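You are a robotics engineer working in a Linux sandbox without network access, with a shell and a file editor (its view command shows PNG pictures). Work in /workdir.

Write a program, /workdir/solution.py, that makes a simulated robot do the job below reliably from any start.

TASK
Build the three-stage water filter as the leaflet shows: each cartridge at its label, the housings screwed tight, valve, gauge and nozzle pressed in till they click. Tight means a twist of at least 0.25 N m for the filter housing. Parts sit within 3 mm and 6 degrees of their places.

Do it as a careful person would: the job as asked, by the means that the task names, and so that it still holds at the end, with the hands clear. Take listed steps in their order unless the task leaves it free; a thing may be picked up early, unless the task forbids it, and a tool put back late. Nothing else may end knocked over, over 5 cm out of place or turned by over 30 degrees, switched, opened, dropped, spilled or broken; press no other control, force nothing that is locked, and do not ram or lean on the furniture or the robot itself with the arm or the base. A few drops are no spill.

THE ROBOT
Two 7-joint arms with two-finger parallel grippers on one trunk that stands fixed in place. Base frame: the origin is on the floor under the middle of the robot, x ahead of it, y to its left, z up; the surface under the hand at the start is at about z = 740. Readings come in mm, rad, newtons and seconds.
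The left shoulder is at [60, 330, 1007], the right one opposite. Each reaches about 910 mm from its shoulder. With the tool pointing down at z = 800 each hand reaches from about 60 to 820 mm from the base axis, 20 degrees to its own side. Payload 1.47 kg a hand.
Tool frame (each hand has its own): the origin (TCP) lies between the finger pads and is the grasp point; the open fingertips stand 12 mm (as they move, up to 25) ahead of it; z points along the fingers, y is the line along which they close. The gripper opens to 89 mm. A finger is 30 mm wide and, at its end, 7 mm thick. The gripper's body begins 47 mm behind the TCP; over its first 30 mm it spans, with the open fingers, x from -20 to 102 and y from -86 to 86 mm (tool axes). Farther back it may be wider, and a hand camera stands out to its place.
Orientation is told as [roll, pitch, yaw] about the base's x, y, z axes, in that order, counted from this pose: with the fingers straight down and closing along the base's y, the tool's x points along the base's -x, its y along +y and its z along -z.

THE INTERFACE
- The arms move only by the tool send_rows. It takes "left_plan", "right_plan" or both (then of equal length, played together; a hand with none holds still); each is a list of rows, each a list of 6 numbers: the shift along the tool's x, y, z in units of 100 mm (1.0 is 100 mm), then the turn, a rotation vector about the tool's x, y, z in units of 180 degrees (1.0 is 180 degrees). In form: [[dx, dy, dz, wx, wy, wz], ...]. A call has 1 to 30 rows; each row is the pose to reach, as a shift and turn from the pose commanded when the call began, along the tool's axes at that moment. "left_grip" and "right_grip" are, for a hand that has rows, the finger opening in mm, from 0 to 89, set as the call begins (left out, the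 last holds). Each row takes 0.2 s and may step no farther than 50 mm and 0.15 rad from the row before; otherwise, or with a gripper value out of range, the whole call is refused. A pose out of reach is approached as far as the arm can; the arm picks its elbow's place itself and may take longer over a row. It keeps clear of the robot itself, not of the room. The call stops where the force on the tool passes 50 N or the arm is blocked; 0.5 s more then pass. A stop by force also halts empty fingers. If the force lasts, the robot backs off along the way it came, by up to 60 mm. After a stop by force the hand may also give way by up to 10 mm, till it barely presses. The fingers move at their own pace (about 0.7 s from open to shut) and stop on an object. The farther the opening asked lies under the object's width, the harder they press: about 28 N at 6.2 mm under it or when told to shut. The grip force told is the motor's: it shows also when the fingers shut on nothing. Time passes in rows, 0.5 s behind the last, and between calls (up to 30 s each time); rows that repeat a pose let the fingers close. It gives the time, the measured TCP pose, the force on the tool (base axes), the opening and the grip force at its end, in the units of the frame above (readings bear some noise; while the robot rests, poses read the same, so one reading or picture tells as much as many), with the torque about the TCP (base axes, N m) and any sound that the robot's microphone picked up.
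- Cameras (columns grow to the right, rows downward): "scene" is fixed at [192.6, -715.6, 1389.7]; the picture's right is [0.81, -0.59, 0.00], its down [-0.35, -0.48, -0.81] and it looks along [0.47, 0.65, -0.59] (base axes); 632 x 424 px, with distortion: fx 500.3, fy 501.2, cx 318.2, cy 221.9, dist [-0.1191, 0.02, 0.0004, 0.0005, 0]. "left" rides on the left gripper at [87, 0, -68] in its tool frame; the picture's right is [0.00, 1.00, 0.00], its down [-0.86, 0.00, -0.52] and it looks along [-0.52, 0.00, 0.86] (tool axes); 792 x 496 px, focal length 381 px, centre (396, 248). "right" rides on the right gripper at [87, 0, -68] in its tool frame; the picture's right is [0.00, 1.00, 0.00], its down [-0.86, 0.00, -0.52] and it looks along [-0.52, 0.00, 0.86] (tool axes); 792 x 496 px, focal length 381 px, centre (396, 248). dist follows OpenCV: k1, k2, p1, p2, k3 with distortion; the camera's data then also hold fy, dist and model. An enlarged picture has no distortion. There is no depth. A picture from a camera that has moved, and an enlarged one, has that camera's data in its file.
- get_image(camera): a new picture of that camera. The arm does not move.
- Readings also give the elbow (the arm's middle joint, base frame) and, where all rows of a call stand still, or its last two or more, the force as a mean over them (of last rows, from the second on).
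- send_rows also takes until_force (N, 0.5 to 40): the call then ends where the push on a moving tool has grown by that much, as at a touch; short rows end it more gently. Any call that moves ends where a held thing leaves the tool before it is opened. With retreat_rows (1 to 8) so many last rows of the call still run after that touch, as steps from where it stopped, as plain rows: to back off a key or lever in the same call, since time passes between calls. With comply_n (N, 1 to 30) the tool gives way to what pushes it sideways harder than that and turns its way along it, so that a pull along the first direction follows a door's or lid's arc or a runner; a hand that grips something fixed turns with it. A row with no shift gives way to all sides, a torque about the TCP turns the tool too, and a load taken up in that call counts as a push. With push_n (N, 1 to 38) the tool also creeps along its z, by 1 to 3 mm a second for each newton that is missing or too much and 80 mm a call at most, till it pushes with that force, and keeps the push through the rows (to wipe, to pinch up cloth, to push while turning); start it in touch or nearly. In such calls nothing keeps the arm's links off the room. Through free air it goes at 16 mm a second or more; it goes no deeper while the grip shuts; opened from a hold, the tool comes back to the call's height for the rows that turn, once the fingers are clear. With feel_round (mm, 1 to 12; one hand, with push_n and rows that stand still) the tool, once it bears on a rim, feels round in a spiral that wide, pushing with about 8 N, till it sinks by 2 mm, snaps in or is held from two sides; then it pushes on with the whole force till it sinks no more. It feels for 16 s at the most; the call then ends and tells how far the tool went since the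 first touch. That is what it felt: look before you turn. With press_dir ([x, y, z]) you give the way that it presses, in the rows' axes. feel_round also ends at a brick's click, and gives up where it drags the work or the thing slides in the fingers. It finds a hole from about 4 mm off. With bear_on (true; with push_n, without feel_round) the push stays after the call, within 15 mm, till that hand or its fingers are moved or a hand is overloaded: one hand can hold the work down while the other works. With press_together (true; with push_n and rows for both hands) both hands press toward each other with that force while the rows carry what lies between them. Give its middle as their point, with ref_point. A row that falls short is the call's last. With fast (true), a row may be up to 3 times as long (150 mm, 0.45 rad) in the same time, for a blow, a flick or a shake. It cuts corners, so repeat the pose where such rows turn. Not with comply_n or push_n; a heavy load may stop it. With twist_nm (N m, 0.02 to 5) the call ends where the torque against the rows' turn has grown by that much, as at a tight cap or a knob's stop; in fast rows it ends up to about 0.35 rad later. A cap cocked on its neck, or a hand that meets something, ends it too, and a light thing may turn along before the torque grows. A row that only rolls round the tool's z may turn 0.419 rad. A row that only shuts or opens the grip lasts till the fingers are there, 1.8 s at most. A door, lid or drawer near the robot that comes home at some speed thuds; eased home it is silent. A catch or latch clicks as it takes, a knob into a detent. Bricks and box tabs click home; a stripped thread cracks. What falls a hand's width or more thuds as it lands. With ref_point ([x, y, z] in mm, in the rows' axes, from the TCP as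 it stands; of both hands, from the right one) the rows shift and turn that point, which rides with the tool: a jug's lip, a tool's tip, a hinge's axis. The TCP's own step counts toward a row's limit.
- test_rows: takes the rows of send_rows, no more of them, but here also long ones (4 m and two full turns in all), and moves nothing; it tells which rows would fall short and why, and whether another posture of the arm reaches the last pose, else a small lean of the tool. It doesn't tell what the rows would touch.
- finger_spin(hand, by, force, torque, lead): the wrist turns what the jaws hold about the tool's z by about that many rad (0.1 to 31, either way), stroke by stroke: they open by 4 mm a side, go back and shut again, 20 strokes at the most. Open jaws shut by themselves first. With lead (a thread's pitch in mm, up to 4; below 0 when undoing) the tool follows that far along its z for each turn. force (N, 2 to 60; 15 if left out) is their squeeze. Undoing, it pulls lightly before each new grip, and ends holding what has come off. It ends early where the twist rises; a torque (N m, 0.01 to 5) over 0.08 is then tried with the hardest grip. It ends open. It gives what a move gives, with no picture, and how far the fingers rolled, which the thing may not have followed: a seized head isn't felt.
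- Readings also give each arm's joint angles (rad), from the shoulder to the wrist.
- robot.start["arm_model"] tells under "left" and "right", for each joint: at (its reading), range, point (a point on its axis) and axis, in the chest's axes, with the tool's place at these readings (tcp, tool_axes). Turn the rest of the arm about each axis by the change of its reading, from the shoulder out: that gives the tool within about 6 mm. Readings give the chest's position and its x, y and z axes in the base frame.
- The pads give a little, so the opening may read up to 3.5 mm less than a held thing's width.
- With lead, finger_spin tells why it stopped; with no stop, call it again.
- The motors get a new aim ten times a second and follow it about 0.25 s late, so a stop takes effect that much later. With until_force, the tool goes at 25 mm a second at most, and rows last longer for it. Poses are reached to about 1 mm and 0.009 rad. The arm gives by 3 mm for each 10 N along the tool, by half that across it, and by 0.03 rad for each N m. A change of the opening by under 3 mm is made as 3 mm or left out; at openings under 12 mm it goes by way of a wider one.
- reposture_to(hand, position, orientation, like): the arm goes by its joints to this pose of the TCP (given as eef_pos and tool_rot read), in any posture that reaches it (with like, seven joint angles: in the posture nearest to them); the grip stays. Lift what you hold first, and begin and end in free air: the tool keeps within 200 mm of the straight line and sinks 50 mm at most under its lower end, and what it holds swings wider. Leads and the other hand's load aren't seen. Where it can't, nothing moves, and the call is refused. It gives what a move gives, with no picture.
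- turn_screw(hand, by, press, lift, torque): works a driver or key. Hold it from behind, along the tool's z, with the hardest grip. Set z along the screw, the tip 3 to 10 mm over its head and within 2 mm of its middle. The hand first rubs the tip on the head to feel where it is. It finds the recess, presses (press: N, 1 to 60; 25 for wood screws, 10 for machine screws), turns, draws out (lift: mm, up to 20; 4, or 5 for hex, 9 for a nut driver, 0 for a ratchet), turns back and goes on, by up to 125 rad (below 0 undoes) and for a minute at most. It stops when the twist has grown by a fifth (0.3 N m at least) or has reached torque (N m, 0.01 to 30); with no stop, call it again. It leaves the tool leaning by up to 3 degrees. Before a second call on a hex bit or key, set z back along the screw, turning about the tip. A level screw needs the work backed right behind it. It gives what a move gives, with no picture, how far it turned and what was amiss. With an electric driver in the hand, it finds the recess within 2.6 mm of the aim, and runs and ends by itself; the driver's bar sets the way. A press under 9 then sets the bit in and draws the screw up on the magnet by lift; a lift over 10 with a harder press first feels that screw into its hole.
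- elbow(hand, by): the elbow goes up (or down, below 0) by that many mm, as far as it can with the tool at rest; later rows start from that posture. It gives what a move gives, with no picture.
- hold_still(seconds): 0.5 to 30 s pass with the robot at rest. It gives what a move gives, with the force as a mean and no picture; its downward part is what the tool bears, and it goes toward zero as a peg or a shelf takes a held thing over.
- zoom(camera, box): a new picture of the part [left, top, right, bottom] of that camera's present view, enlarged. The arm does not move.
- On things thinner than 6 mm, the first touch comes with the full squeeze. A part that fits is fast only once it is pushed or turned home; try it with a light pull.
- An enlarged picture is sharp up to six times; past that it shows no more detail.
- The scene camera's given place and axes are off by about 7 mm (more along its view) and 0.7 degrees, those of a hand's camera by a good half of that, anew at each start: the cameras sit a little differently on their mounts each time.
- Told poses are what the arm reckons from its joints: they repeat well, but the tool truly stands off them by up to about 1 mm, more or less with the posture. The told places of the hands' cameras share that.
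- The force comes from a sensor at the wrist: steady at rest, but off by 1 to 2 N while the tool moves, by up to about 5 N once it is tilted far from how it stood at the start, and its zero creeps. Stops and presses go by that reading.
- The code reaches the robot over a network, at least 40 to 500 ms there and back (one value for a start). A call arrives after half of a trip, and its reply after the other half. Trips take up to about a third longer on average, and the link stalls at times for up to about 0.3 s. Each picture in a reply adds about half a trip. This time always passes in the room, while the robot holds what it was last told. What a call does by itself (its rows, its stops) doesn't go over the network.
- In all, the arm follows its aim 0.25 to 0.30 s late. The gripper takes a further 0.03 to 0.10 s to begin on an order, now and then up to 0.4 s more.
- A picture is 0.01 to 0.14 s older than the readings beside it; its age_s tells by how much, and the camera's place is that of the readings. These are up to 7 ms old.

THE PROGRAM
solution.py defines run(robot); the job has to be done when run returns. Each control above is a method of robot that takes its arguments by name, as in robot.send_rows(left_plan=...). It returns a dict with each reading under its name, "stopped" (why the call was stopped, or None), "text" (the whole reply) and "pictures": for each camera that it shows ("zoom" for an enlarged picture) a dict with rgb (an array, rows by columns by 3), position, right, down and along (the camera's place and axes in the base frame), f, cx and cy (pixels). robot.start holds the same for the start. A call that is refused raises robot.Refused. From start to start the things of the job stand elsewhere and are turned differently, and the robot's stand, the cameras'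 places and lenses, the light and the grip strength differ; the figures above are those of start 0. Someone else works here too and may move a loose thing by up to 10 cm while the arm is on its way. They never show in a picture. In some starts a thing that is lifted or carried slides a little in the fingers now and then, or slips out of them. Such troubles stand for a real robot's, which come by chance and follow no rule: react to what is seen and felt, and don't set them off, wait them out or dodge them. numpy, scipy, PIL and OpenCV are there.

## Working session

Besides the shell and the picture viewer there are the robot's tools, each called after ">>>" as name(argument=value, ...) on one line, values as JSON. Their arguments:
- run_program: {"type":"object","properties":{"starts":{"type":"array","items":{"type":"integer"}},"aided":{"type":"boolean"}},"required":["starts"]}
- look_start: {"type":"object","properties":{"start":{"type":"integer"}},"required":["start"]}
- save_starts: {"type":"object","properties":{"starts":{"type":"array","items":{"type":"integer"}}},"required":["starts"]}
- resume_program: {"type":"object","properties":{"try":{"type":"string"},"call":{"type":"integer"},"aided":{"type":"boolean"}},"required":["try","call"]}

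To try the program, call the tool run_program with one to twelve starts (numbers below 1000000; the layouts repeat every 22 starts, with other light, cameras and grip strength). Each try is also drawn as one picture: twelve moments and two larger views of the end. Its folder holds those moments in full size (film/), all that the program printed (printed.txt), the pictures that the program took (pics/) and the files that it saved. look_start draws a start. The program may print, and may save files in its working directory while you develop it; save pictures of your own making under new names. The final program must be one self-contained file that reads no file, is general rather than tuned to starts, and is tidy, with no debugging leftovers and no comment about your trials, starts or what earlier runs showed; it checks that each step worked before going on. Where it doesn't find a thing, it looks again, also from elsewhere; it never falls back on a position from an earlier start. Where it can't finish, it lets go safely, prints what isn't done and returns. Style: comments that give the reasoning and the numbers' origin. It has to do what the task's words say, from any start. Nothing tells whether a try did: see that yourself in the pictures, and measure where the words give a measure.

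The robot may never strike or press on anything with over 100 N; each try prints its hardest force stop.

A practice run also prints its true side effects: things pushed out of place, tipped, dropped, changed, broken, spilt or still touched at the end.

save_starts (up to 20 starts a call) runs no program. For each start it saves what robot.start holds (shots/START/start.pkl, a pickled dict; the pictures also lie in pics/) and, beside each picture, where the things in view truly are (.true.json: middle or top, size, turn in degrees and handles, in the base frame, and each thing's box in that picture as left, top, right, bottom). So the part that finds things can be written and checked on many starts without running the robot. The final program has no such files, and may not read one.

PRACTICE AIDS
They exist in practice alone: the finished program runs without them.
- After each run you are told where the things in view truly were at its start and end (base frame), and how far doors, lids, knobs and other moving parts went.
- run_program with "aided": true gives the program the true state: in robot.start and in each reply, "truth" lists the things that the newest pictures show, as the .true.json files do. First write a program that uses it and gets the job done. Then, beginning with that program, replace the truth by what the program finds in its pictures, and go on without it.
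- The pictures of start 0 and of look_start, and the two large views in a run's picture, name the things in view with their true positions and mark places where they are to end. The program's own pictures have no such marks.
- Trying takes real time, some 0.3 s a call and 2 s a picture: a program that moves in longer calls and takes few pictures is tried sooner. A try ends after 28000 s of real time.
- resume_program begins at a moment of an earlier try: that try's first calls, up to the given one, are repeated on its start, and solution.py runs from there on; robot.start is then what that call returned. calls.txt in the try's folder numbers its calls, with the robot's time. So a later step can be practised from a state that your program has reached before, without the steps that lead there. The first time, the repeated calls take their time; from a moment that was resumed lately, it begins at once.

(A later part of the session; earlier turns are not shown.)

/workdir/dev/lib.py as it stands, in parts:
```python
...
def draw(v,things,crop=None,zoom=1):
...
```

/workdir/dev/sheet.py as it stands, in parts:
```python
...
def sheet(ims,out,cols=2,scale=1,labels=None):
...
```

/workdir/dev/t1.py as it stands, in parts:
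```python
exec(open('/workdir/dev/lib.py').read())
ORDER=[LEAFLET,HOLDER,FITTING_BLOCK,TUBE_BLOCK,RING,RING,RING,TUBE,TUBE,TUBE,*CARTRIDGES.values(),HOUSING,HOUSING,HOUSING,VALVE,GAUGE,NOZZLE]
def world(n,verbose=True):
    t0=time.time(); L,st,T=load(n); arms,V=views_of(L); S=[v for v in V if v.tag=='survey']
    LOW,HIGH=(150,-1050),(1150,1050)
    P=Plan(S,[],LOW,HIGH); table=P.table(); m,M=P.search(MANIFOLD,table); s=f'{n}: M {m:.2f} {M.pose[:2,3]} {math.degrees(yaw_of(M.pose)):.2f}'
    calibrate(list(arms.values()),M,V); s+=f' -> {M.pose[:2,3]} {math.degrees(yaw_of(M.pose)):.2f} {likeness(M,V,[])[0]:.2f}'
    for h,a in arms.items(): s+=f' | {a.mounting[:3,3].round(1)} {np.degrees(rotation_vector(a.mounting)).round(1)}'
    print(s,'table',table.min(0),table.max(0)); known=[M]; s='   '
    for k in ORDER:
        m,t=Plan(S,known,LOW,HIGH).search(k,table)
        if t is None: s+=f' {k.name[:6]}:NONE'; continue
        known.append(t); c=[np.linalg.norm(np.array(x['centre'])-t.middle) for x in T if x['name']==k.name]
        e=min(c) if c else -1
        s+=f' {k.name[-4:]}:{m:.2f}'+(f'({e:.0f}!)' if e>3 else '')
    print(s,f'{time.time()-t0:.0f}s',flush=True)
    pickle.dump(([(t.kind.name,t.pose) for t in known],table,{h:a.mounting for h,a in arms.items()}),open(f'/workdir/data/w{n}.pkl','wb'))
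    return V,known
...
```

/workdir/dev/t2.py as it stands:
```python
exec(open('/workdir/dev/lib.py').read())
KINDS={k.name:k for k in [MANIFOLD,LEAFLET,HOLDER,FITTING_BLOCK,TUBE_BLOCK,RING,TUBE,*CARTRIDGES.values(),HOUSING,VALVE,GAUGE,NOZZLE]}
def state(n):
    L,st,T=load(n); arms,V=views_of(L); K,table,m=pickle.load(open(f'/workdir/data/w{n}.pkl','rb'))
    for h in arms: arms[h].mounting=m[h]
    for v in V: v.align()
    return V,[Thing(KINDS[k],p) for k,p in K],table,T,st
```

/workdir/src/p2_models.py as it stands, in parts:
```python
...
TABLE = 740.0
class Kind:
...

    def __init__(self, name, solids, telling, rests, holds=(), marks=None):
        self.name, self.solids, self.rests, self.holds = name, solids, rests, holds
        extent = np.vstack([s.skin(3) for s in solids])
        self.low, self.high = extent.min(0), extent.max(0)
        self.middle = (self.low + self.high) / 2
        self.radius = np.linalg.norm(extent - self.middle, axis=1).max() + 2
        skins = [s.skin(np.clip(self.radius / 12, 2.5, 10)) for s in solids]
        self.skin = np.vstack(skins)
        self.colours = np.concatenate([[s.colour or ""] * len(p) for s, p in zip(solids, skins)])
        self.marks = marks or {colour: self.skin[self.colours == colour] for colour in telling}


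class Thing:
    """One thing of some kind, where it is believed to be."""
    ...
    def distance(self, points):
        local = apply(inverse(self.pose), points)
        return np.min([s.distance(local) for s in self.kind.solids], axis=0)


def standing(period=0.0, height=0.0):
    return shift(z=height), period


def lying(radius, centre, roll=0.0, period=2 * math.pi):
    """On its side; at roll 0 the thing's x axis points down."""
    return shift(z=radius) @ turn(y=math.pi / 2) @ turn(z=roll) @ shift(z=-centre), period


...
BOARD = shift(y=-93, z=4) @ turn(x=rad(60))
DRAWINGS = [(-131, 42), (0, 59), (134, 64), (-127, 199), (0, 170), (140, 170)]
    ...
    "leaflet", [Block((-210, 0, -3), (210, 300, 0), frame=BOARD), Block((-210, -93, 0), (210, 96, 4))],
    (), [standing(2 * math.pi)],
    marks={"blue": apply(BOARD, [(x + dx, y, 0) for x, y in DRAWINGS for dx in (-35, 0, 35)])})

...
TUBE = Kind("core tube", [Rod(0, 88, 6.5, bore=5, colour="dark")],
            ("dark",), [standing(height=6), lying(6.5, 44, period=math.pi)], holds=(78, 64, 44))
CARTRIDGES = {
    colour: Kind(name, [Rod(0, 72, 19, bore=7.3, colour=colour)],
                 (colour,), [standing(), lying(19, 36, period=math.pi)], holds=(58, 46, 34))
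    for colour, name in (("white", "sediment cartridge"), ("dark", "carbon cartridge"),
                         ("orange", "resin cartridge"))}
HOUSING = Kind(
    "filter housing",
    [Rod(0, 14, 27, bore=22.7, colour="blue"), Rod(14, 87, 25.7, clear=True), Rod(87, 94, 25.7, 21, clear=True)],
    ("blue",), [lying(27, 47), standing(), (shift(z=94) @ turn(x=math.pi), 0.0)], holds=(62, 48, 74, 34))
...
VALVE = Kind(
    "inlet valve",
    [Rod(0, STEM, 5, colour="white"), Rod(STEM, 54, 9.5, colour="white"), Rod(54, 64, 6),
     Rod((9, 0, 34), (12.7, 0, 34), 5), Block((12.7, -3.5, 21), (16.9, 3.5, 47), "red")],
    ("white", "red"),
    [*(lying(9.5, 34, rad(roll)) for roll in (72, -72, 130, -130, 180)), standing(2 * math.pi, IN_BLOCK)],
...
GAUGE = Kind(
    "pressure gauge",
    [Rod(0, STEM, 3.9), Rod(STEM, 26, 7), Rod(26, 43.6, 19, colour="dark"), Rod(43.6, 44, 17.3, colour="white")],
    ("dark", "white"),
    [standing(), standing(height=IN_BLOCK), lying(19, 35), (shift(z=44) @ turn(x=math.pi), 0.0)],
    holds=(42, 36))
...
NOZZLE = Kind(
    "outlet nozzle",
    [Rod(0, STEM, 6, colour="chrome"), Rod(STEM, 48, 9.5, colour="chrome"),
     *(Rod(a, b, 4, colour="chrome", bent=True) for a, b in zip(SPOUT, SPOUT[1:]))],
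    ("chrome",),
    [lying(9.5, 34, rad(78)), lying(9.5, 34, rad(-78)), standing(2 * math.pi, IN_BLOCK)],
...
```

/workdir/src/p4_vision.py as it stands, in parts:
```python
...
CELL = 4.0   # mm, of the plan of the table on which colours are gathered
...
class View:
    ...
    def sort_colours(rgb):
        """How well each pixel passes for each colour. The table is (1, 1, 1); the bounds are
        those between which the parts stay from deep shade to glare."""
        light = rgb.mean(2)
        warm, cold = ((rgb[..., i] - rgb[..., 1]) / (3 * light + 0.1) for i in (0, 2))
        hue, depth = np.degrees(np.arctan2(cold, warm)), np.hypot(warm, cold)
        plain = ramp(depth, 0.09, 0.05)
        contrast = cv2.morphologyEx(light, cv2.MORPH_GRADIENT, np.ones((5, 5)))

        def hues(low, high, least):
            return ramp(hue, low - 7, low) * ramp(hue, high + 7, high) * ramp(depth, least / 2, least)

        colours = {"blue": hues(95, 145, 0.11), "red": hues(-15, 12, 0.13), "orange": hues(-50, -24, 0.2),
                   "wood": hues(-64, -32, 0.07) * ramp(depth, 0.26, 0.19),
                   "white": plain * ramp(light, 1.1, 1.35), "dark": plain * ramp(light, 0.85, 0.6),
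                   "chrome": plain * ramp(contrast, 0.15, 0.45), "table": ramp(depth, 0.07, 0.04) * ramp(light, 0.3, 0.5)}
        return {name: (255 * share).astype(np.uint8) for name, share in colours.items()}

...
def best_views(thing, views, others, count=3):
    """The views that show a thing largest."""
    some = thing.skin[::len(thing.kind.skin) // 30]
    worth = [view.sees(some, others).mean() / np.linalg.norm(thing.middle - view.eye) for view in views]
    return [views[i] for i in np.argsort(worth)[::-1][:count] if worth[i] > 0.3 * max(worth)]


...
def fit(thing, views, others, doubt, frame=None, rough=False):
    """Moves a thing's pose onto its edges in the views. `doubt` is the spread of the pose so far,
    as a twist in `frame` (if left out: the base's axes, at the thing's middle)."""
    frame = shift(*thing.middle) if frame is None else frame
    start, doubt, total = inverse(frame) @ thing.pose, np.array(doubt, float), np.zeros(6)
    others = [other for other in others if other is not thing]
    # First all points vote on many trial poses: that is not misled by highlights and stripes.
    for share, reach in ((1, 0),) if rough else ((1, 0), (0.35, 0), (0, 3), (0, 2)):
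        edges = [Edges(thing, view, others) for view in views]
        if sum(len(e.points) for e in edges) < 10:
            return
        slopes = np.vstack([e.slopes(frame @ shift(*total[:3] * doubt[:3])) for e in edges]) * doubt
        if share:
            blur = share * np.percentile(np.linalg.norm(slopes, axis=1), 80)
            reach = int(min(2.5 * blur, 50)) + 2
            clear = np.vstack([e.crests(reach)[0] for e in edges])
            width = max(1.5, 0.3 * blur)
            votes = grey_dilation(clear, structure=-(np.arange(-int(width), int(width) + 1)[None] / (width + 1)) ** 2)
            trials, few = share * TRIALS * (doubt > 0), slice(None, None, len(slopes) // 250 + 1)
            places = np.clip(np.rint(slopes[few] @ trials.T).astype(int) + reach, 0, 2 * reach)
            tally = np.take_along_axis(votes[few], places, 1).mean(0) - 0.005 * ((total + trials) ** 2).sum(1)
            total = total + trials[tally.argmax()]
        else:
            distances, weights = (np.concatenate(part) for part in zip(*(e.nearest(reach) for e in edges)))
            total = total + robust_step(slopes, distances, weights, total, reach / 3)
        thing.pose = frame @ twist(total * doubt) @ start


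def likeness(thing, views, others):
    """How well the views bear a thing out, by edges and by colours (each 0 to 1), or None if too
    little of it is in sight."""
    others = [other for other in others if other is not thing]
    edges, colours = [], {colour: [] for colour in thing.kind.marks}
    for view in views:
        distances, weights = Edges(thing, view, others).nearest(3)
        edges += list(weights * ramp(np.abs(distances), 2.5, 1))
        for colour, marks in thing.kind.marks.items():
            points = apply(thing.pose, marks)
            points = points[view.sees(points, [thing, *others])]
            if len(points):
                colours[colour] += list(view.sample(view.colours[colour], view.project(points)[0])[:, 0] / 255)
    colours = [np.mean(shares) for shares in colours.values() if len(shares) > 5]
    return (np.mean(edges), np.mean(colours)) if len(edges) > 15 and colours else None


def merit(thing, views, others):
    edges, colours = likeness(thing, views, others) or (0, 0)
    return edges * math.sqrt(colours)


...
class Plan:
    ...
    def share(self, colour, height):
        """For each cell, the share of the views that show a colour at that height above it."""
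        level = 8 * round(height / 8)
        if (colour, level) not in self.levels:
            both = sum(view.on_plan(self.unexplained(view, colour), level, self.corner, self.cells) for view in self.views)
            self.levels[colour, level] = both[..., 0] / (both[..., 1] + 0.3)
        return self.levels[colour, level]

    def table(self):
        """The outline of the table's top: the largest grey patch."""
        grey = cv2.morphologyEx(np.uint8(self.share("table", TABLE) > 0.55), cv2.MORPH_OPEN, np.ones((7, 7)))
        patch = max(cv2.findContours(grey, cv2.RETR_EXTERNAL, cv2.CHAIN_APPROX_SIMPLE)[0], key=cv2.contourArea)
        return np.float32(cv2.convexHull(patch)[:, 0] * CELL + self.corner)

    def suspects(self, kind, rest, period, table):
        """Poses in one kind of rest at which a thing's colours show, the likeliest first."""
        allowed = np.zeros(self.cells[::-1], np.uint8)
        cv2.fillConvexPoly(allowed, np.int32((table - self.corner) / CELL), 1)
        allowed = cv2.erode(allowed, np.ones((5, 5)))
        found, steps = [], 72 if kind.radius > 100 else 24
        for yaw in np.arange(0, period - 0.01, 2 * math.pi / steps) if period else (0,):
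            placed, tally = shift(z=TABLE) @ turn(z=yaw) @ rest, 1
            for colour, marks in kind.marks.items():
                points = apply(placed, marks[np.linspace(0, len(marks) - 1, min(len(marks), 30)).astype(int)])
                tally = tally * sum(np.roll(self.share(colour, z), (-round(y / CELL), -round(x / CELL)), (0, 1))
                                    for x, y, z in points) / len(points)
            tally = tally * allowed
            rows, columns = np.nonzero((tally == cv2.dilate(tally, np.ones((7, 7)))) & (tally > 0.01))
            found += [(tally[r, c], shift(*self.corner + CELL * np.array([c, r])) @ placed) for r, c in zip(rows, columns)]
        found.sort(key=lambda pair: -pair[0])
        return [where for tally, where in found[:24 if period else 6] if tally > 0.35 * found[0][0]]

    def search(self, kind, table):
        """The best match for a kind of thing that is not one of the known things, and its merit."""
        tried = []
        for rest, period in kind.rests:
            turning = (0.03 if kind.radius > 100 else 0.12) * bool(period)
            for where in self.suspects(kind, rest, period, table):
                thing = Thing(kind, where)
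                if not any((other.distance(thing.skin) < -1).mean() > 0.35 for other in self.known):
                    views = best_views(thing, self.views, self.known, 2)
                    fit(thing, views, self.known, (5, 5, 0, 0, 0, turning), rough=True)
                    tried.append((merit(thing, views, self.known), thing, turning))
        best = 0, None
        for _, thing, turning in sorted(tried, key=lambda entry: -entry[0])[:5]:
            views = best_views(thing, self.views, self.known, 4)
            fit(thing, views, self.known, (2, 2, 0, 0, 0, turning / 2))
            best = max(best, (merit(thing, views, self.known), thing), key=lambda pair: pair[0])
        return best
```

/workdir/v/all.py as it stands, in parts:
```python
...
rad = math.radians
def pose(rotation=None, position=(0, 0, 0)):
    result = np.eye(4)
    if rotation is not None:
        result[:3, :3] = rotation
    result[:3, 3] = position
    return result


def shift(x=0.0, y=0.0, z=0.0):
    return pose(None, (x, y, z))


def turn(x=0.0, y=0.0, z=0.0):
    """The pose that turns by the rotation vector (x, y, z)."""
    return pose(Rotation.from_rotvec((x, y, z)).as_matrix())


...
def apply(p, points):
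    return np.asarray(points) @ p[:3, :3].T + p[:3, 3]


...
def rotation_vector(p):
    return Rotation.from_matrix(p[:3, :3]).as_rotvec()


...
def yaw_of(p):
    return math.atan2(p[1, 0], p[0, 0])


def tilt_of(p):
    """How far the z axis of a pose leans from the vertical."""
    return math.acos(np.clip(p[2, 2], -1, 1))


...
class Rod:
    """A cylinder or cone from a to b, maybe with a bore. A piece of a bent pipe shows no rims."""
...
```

View /workdir/v/a.png

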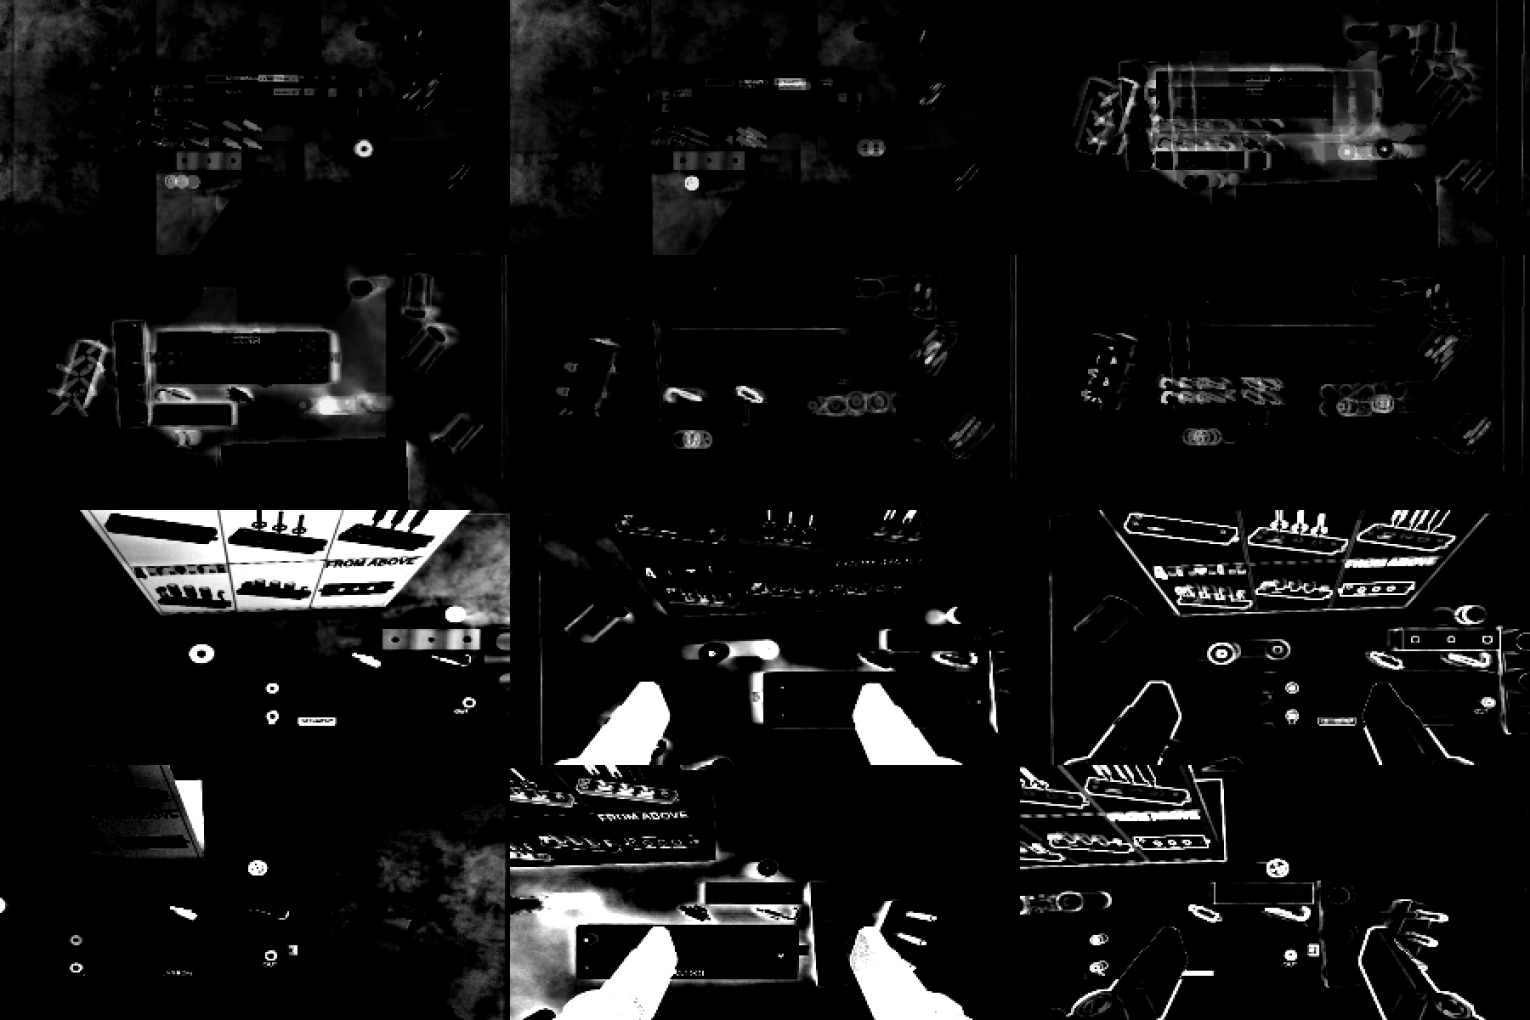

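```bash
cd /workdir && python3 - <<'EOF'
s=open('src/p2_models.py').read()
s=s.replace('''holds=(), marks=None):
        self.name, self.solids, self.rests, self.holds = name, solids, rests, holds
''','''holds=(), drawings=None):
        self.name, self.solids, self.telling, self.rests, self.holds = name, solids, telling, rests, holds
        self.drawings = drawings
''')
s=s.replace('''        self.marks = marks or {colour: self.skin[self.colours == colour] for colour in telling}
''','''
    def marks(self, where):
        """Where each telling colour shows. Only faces that look upward count, as the others lie
        in shade; "busy" stands for sharp contrasts, which show all over a small thing."""
        if self.drawings is not None:
            return {"blue": apply(where, self.drawings)}
        above, below = (np.min([s.distance(self.skin + lift * where[2, :3]) for s in self.solids if not s.clear], 0)
                        for lift in (1.5, -1.5))
        lit = (above > 0.7) & (below < -0.7)
        marks = {colour: self.skin if colour == "busy" else self.skin[lit & (self.colours == colour)]
                 for colour in self.telling}
        return {colour: apply(where, points) for colour, points in marks.items() if len(points) > 5}
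''')
s=s.replace('''    (), [standing(2 * math.pi)],
    marks={"blue": apply(BOARD, [(x + dx, y, 0) for x, y in DRAWINGS for dx in (-35, 0, 35)])})''','''    ("blue",), [standing(2 * math.pi)],
    drawings=apply(BOARD, [(x + dx, y, 0) for x, y in DRAWINGS for dx in (-35, 0, 35)]))''')
s=s.replace('''            ("dark",), [standing(height=6)''','''            ("busy",), [standing(height=6)''')
s=s.replace('''                 (colour,), [standing(), lying(19, 36''','''                 (colour, "busy") if colour == "dark" else (colour,), [standing(), lying(19, 36''')
s=s.replace('''    ("dark", "white"),''','''    ("dark", "white", "busy"),''')
s=s.replace(''', colour="chrome"''','').replace('("chrome",)','("busy",)')
s=s.replace('''Rod(26, 43.6, 19, colour="dark"), Rod(43.6, 44, 17.3, colour="white")''','''Rod(26, 43, 19, colour="dark"), Rod(43, 44, 17.3, colour="white")''')
open('src/p2_models.py','w').write(s)
s=open('src/p4_vision.py').read()
s=s.replace('"chrome"','"busy"')
s=s.replace('''    edges, colours = [], {colour: [] for colour in thing.kind.marks}
''','''    marks = thing.kind.marks(thing.pose)
    edges, colours = [], {colour: [] for colour in marks}
''')
s=s.replace('''        for colour, marks in thing.kind.marks.items():
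            points = apply(thing.pose, marks)
''','''        for colour, points in marks.items():
''')
a=s.index('    def suspects')
s=s[:a]+'''    def suspects(self, kind, rest, period, table):
        """Poses in one kind of rest at which a thing's colours show, the likeliest first."""
        allowed = np.zeros(self.cells[::-1], np.uint8)
        cv2.fillConvexPoly(allowed, np.int32((table - self.corner) / CELL), 1)
        allowed = cv2.erode(allowed, np.ones((5, 5)))
        found, marks = [], kind.marks(shift(z=TABLE) @ rest)
        for yaw in np.arange(0, period - 0.01, rad(5 if kind.radius > 100 else 15)) if period else (0,):
            tally = allowed
            for colour, points in marks.items():
                points = apply(turn(z=yaw), np.random.default_rng(0).permutation(points)[:30])
                tally = tally * sum(np.roll(self.share(colour, z), (-round(y / CELL), -round(x / CELL)), (0, 1))
                                    for x, y, z in points) / len(points)
            rows, columns = np.nonzero((tally == cv2.dilate(tally, np.ones((7, 7)))) & (tally > 0.2 * tally.max()))
            found += [(tally[r, c], (c, r), yaw) for r, c in zip(rows, columns)]
        for _, cell, yaw in sorted(found, reverse=True)[:150]:
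            yield shift(*self.corner + CELL * np.array(cell), TABLE) @ turn(z=yaw) @ rest

    def possible(self, thing):
        """Whether a thing would have something to rest on, and not be inside another."""
        skin = thing.skin
        gaps = np.array([other.distance(skin) for other in self.known] + [skin[:, 2] - TABLE])
        return gaps.min() < 4 and (gaps < -2).mean(1).max() < 0.35

    def search(self, kind, table):
        """The best match for a kind of thing that is not one of the known things, and its merit."""
        tried = []
        for rest, period in kind.rests:
            turning = (0.03 if kind.radius > 100 else 0.12) * bool(period)
            things = (Thing(kind, where) for where in self.suspects(kind, rest, period, table))
            for thing in itertools.islice(filter(self.possible, things), 16 if period else 8):
                views = best_views(thing, self.views, self.known, 2)
                fit(thing, views, self.known, (5, 5, 0, 0, 0, turning), rough=True)
                tried.append((merit(thing, views, self.known), thing, turning))
        best = 0, None
        for _, thing, turning in sorted(tried, key=lambda entry: -entry[0])[:5]:
            views = best_views(thing, self.views, self.known, 4)
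            fit(thing, views, self.known, (2, 2, 0, 0, 0, turning / 2))
            best = max(best, (merit(thing, views, self.known), thing), key=lambda pair: pair[0])
        return best
'''
s=s.replace("""        if sum(len(e.points) for e in edges) < 10:""","""        if sum(len(e.points) for e in edges) < 10:""")
open('src/p4_vision.py','w').write(s)
s=open('dev/t1.py').read()
s=s.replace("TUBE,TUBE,TUBE,*CARTRIDGES.values(),HOUSING,HOUSING,HOUSING,VALVE,GAUGE,NOZZLE","*CARTRIDGES.values(),HOUSING,HOUSING,HOUSING,VALVE,GAUGE,TUBE,TUBE,TUBE,NOZZLE")
s=s.replace("""s+=f' -> {M.pose[:2,3]} {math.degrees(yaw_of(M.pose)):.2f} {likeness(M,V,[])[0]:.2f}'""","""s+=f' -> {M.pose[:2,3].round(1)} {math.degrees(yaw_of(M.pose)):.1f} {likeness(M,V,[])[0]:.2f}'""").replace("""f'{n}: M {m:.2f} {M.pose[:2,3]} {math.degrees(yaw_of(M.pose)):.2f}'""","""f'{n}: M {m:.2f}'""")
s=s.replace("""    for h,a in arms.items(): s+=f' | {a.mounting[:3,3].round(1)} {np.degrees(rotation_vector(a.mounting)).round(1)}'\n""","").replace("""print(s,'table',table.min(0),table.max(0)); known=[M]; s='   '""","known=[M]").replace("""f' {k.name[-4:]}:{m:.2f}'""","""f' {k.name[0]}{k.name.split()[-1][0]}{100*m:.0f}'""")
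open('dev/t1.py','w').write(s)
EOF
export OMP_NUM_THREADS=1 OPENBLAS_NUM_THREADS=1; (python3 dev/t1.py 0 1 2 3 4 5 6 7 8 9 10 > v/o1.txt 2>&1 & python3 dev/t1.py 11 12 13 14 15 16 17 18 19 20 21 > v/o2.txt 2>&1; wait); cat v/o1.txt v/o2.txt
```

```text
0: M 0.36 -> [640.3 -29.9] -90.0 0.75 ll55 sh52 fb79 tb53 sr70 sr67 sr66 sc75 cc51 rc87 fh35 fh32(70!) fh29 iv42 pg54 ct20(323!) ct22(594!) ct18(671!) on11(13!) 22s
1: M 0.42 -> [641.2  70.5] -90.0 0.75 ll56 sh57 fb71 tb52 sr77 sr76 sr76 sc71 cc48 rc74 fh38 fh34 fh33 iv41 pg50 ct46 ct36 ct19(290!) on17(14!) 25s
2: M 0.58 -> [ 640.6 -130.5] -90.0 0.75 ll56 sh57 fb84 tb61 sr76 sr75 sr74 sc72 cc45 rc82 fh37 fh34 fh33 iv48 pg35 ct37 ct35 ct20(275!) on13(283!) 26s
3: M 0.58 -> [638.3 -30.4] -90.1 0.75 ll56(3!) sh66 fb79 tb58 sr78 sr78 sr76 sc75 cc51 rc74 fh46 fh42 fh34 iv47 pg61 ct39 ct18(661!) ct17(751!) on39 25s
4: M 0.42 -> [640.6 -29.8] -90.0 0.76 ll59 sh13(233!) fb11(139!) tb11(201!) sr5(314!) sr1(49!) sr3(51!) sc70 cc50 rc72 fh36 fh35 fh34(80!) iv19(205!) pg13(39!) ct18(376!) ct17(454!) ct21(883!) on10(194!) 25s
5: M 0.35 -> [639.8 -29.3] -90.0 0.73 ll56 sh62 fb65(13!) tb53 sr84 sr83 sr82 sc65 cc43 rc65 fh32 fh31 fh29 iv43 pg54 ct43 ct38 ct18(235!) on24(4!) 24s
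6: M 0.46 -> [640.2 -81. ] -90.1 0.75 ll56 sh60 fb73 tb58 sr84 sr81 sr81 sc72 cc45 rc82 fh42 fh34 fh33 iv46 pg55 ct43 ct40 ct25(159!) on11(41!) 23s
7: M 0.27 -> [ 641.  -130.6] -90.1 0.76 ll57 sh66 fb83 tb65 sr86 sr85 sr85 sc63 cc55 rc83 fh38 fh37 fh34 iv51 pg29 ct45 ct20(327!) ct10(20!) on15(12!) 22s
8: M 0.63 -> [ 609.5 -320.2] 90.0 0.78 ll58 sh62 fb80 tb61 sr88 sr83 sr79 sc66 cc57 rc85 fh41 fh37 fh37 iv46(4!) pg58 ct37 ct37 ct19(433!) on10(521!) 19s
9: M 0.49 -> [639.8 -30.9] -90.0 0.77 ll59 sh60 fb77 tb55 sr81 sr77 sr77 sc69 cc50 rc78 fh38 fh35 fh34(81!) iv50 pg54 ct37 ct31 ct20(292!) on26 21s
10: M 0.50 -> [641.5 -31.6] -90.1 0.73 ll59 sh59 fb82 tb51 sr81 sr80 sr80 sc76 cc42 rc78 fh35 fh32 fh31 iv34(4!) pg55 ct28(262!) ct49(1006!) ct15(585!) on27(11!) 22s
11: M 0.47 -> [640.  -80.3] -90.0 0.74 ll56 sh54 fb80 tb57 sr73 sr72 sr71 sc68 cc49 rc86 fh41 fh39 fh33 iv48 pg54 ct32 ct29 ct36 on25(6!) 22s
12: M 0.40 -> [639.2  69.1] -90.1 0.77 ll59 sh64 fb71 tb62 sr84 sr82 sr81 sc72 cc48 rc83 fh32(80!) fh31 fh30 iv49 pg61 ct52 ct18(520!) ct17(623!) on14(16!) 24s
13: M 0.36 -> [640.4  70.1] -90.0 0.76 ll57 sh57 fb75 tb49 sr77 sr75 sr75 sc67 cc44 rc72 fh39 fh35 fh34 iv47 pg54 ct34 ct21(402!) ct20(396!) on11(18!) 26s
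14: M 0.43 -> [641.2  19.9] -90.0 0.78 ll63 sh64 fb82 tb52 sr85 sr82 sr81 sc69 cc43 rc85 fh43 fh39 fh35 iv44 pg56 ct43 ct22(330!) ct26(491!) on11(858!) 26s
15: M 0.40 -> [640.1 -30.8] -90.1 0.76 ll60 sh62 fb79 tb53 sr80 sr80 sr78 sc73 cc43 rc74 fh34 fh32(79!) fh29 iv42 pg32 ct20(205!) ct37 ct15(238!) on10(597!) 25s
16: M 0.26 -> [640.8 -30. ] -90.0 0.77 ll60 sh62 fb75 tb56 sr81 sr81 sr80 sc75 cc54 rc84 fh39 fh36 fh33 iv51 pg16(46!) ct41 ct38 ct34 on27(4!) 24s
17: M 0.48 -> [639.9 -29.9] -90.0 0.73 ll52 sh52 fb76 tb48 sr70 sr70 sr70 sc70 cc43 rc85 fh35 fh30 fh29 iv44 pg53 ct36 ct21(628!) ct18(279!) on10(11!) 22s
18: M 0.41 -> [640.4  68.6] -90.0 0.78 ll63 sh63 fb78 tb57 sr83 sr82 sr82 sc67 cc51 rc79 fh37 fh36(81!) fh34 iv49 pg62 ct31(520!) ct20(625!) ct32 on11(11!) 22s
19: M 0.58 -> [639.2 -30.1] -90.1 0.75 ll55 sh60 fb81 tb56 sr75 sr75 sr73 sc74 cc47 rc81 fh29 fh28 fh25 iv44 pg53 ct17(264!) ct23(312!) ct17(275!) on10(334!) 21s
20: M 0.39 -> [639.6  69.8] -90.0 0.78 ll57 sh65 fb77 tb58 sr86 sr83 sr80 sc73 cc48 rc84 fh37 fh32(80!) fh30 iv52 pg58 ct50 ct41 ct22(264!) on29 23s
21: M 0.56 -> [638.9 -29.9] -90.0 0.70 ll57(4!) sh52 fb78 tb48 sr69 sr67 sr66 sc63 cc41 rc62 fh34 fh28 fh25 iv42 pg51 ct34 ct31 ct16(206!) on15(7!) 22s
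```

```bash
cd /workdir && cat > dev/t3.py <<'EOF'
exec(open('/workdir/dev/t2.py').read())
ims=[]
for n in (0,1,2,8,12,14,17,19):
    V,K,table,T,st=state(n); x=[t for t in T if 'nozzle' in t['name']][0]; K=[k for k in K if k.kind not in(TUBE,NOZZLE)]
    c=[]
    for rest,_ in NOZZLE.rests:
        if (x['tilt']<5)!=(tilt_of(rest)<.1): continue
        p=turn(z=rad(x['yaw'])-yaw_of(rest))@rest; t=Thing(NOZZLE,p); t.pose=shift(*(np.array(x['centre'])-t.middle)*(1,1,0))@shift(z=740)@p
        vs=best_views(t,V[:8],K,3); m0=likeness(t,vs,K); fit(t,vs,K,(1,1,0,0,0,.02)); c.append((merit(t,vs,K),m0,t,vs))
    m,m0,t,vs=max(c,key=lambda e:e[0]); print(n,round(m,2),np.round(m0,2),np.round(likeness(t,vs,K),2),(t.middle-x['centre']).round(1))
    for v in vs[:2]: ims.append(draw(v,[t],(t.middle,150),3))
sheet(ims,'v/a.png',cols=6)
EOF
python3 dev/t3.py
```

```text
0 0.25 [0.3  0.69] [0.31 0.69] [-0.1 -0.2  0.4]
1 0.26 [0.31 0.71] [0.31 0.69] [-0.7 -0.2  0.4]
2 0.28 [0.34 0.66] [0.34 0.65] [-0.2 -0.   0.4]
8 0.25 [0.32 0.58] [0.33 0.58] [-0.2 -0.4  0.4]
12 0.3 [0.47 0.38] [0.49 0.38] [-0.4 -0.4 -0.7]
14 0.24 [0.26 0.68] [0.29 0.68] [ 0.3 -0.6  0.4]
17 0.26 [0.3  0.75] [0.3  0.75] [-0.1  0.2  0.4]
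19 0.22 [0.26 0.72] [0.26 0.72] [ 0.1 -0.3  0.4]
```

View /workdir/v/a.png

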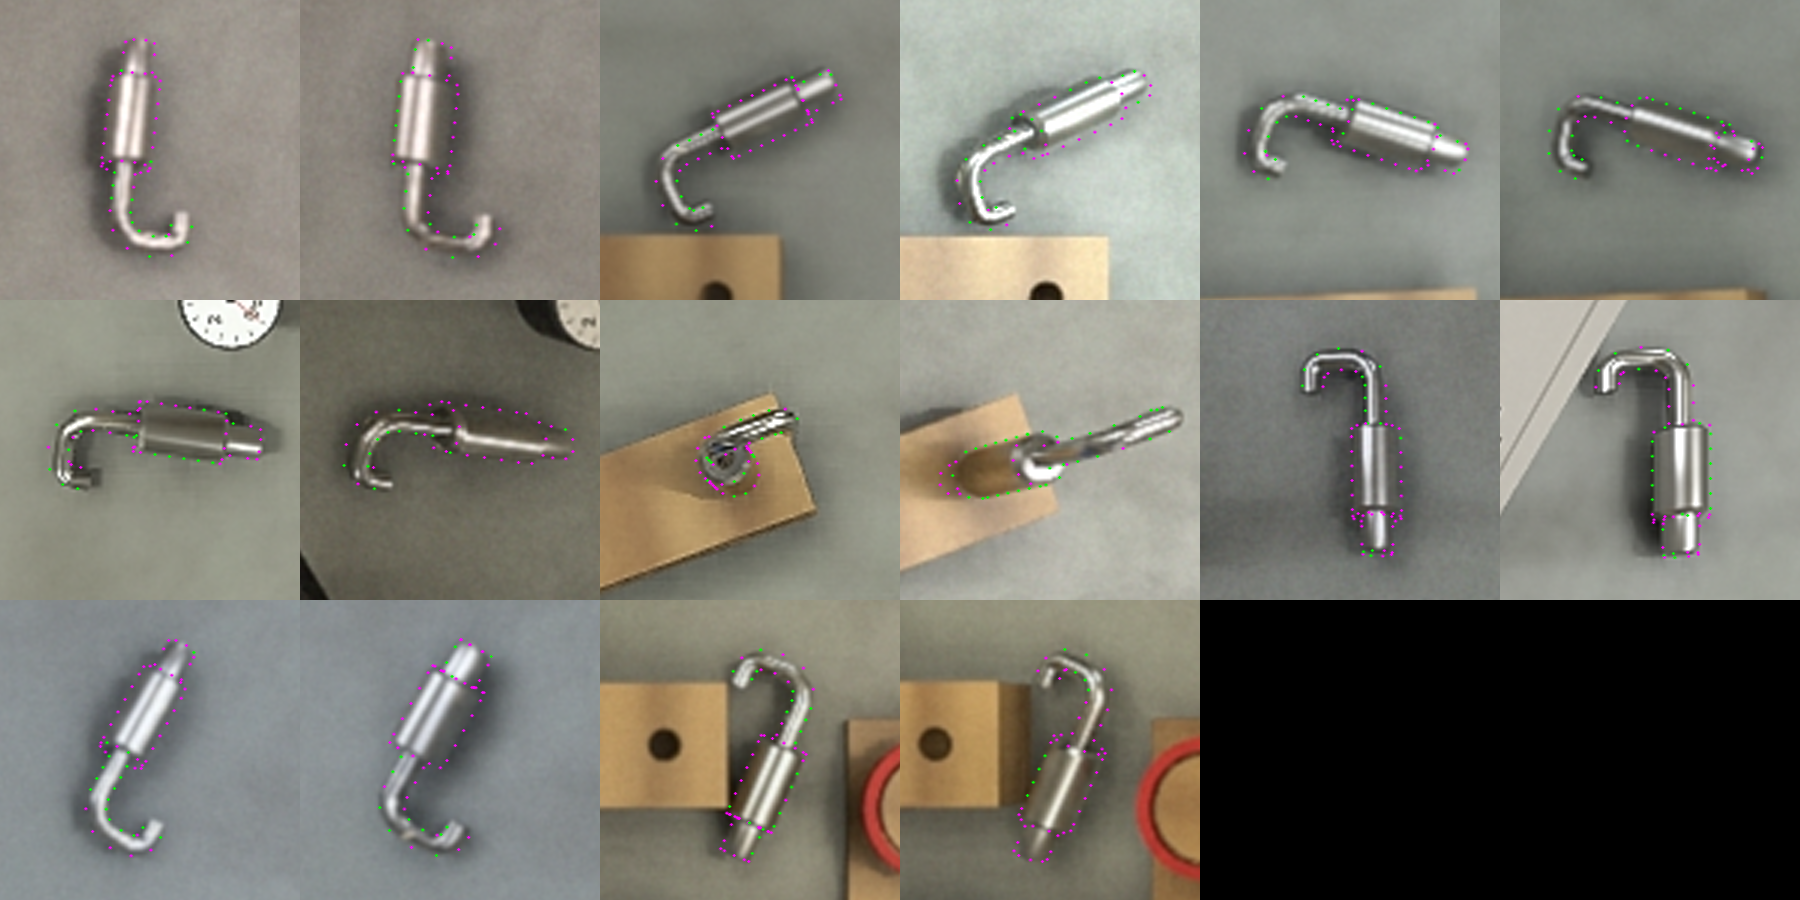

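```bash
cd /workdir && cat > dev/t3.py <<'EOF'
exec(open('/workdir/dev/t2.py').read())
ims=[]
for n in (0,4,9,12,15,18):
    V,K,table,T,st=state(n); K=[k for k in K if k.kind not in(TUBE,NOZZLE)]
    for t in K:
        if t.kind is HOUSING and min(np.linalg.norm(t.middle-x['centre']) for x in T if 'hous' in x['name'])>20:
            f=Thing(HOUSING,t.pose@shift(z=14)@turn(y=math.pi)); O=[k for k in K if k is not t]
            vs=best_views(t,V[:8],O,4); fit(f,vs,O,(2,2,0,0,0,.05)); print(n,np.round([likeness(t,[v],O) for v in vs],2).tolist(),np.round([likeness(f,[v],O) for v in vs],2).tolist())
            ims+=[draw(vs[0],[t],(t.pose[:3,3],190),2),draw(vs[0],[f],(t.pose[:3,3],190),2)]
sheet(ims,'v/a.png',cols=4)
EOF
python3 dev/t3.py
```

```text
0 [[0.32, 1.0], [0.28, 1.0], [0.34, 1.0]] [[0.39, 1.0], [0.31, 1.0], [0.56, 1.0]]
4 [[0.34, 0.98], [0.34, 0.99]] [[0.36, 0.99], [0.33, 1.0]]
9 [[0.26, 1.0], [0.41, 0.89], [0.31, 0.98], [0.4, 1.0]] [[0.24, 1.0], [0.35, 0.94], [0.37, 1.0], [0.37, 1.0]]
12 [[0.19, 0.99], [0.44, 1.0]] [[0.23, 1.0], [0.41, 1.0]]
15 [[0.23, 1.0], [0.42, 0.98]] [[0.28, 1.0], [0.4, 0.97]]
18 [[0.32, 1.0], [0.4, 0.99]] [[0.31, 1.0], [0.36, 0.99]]
```

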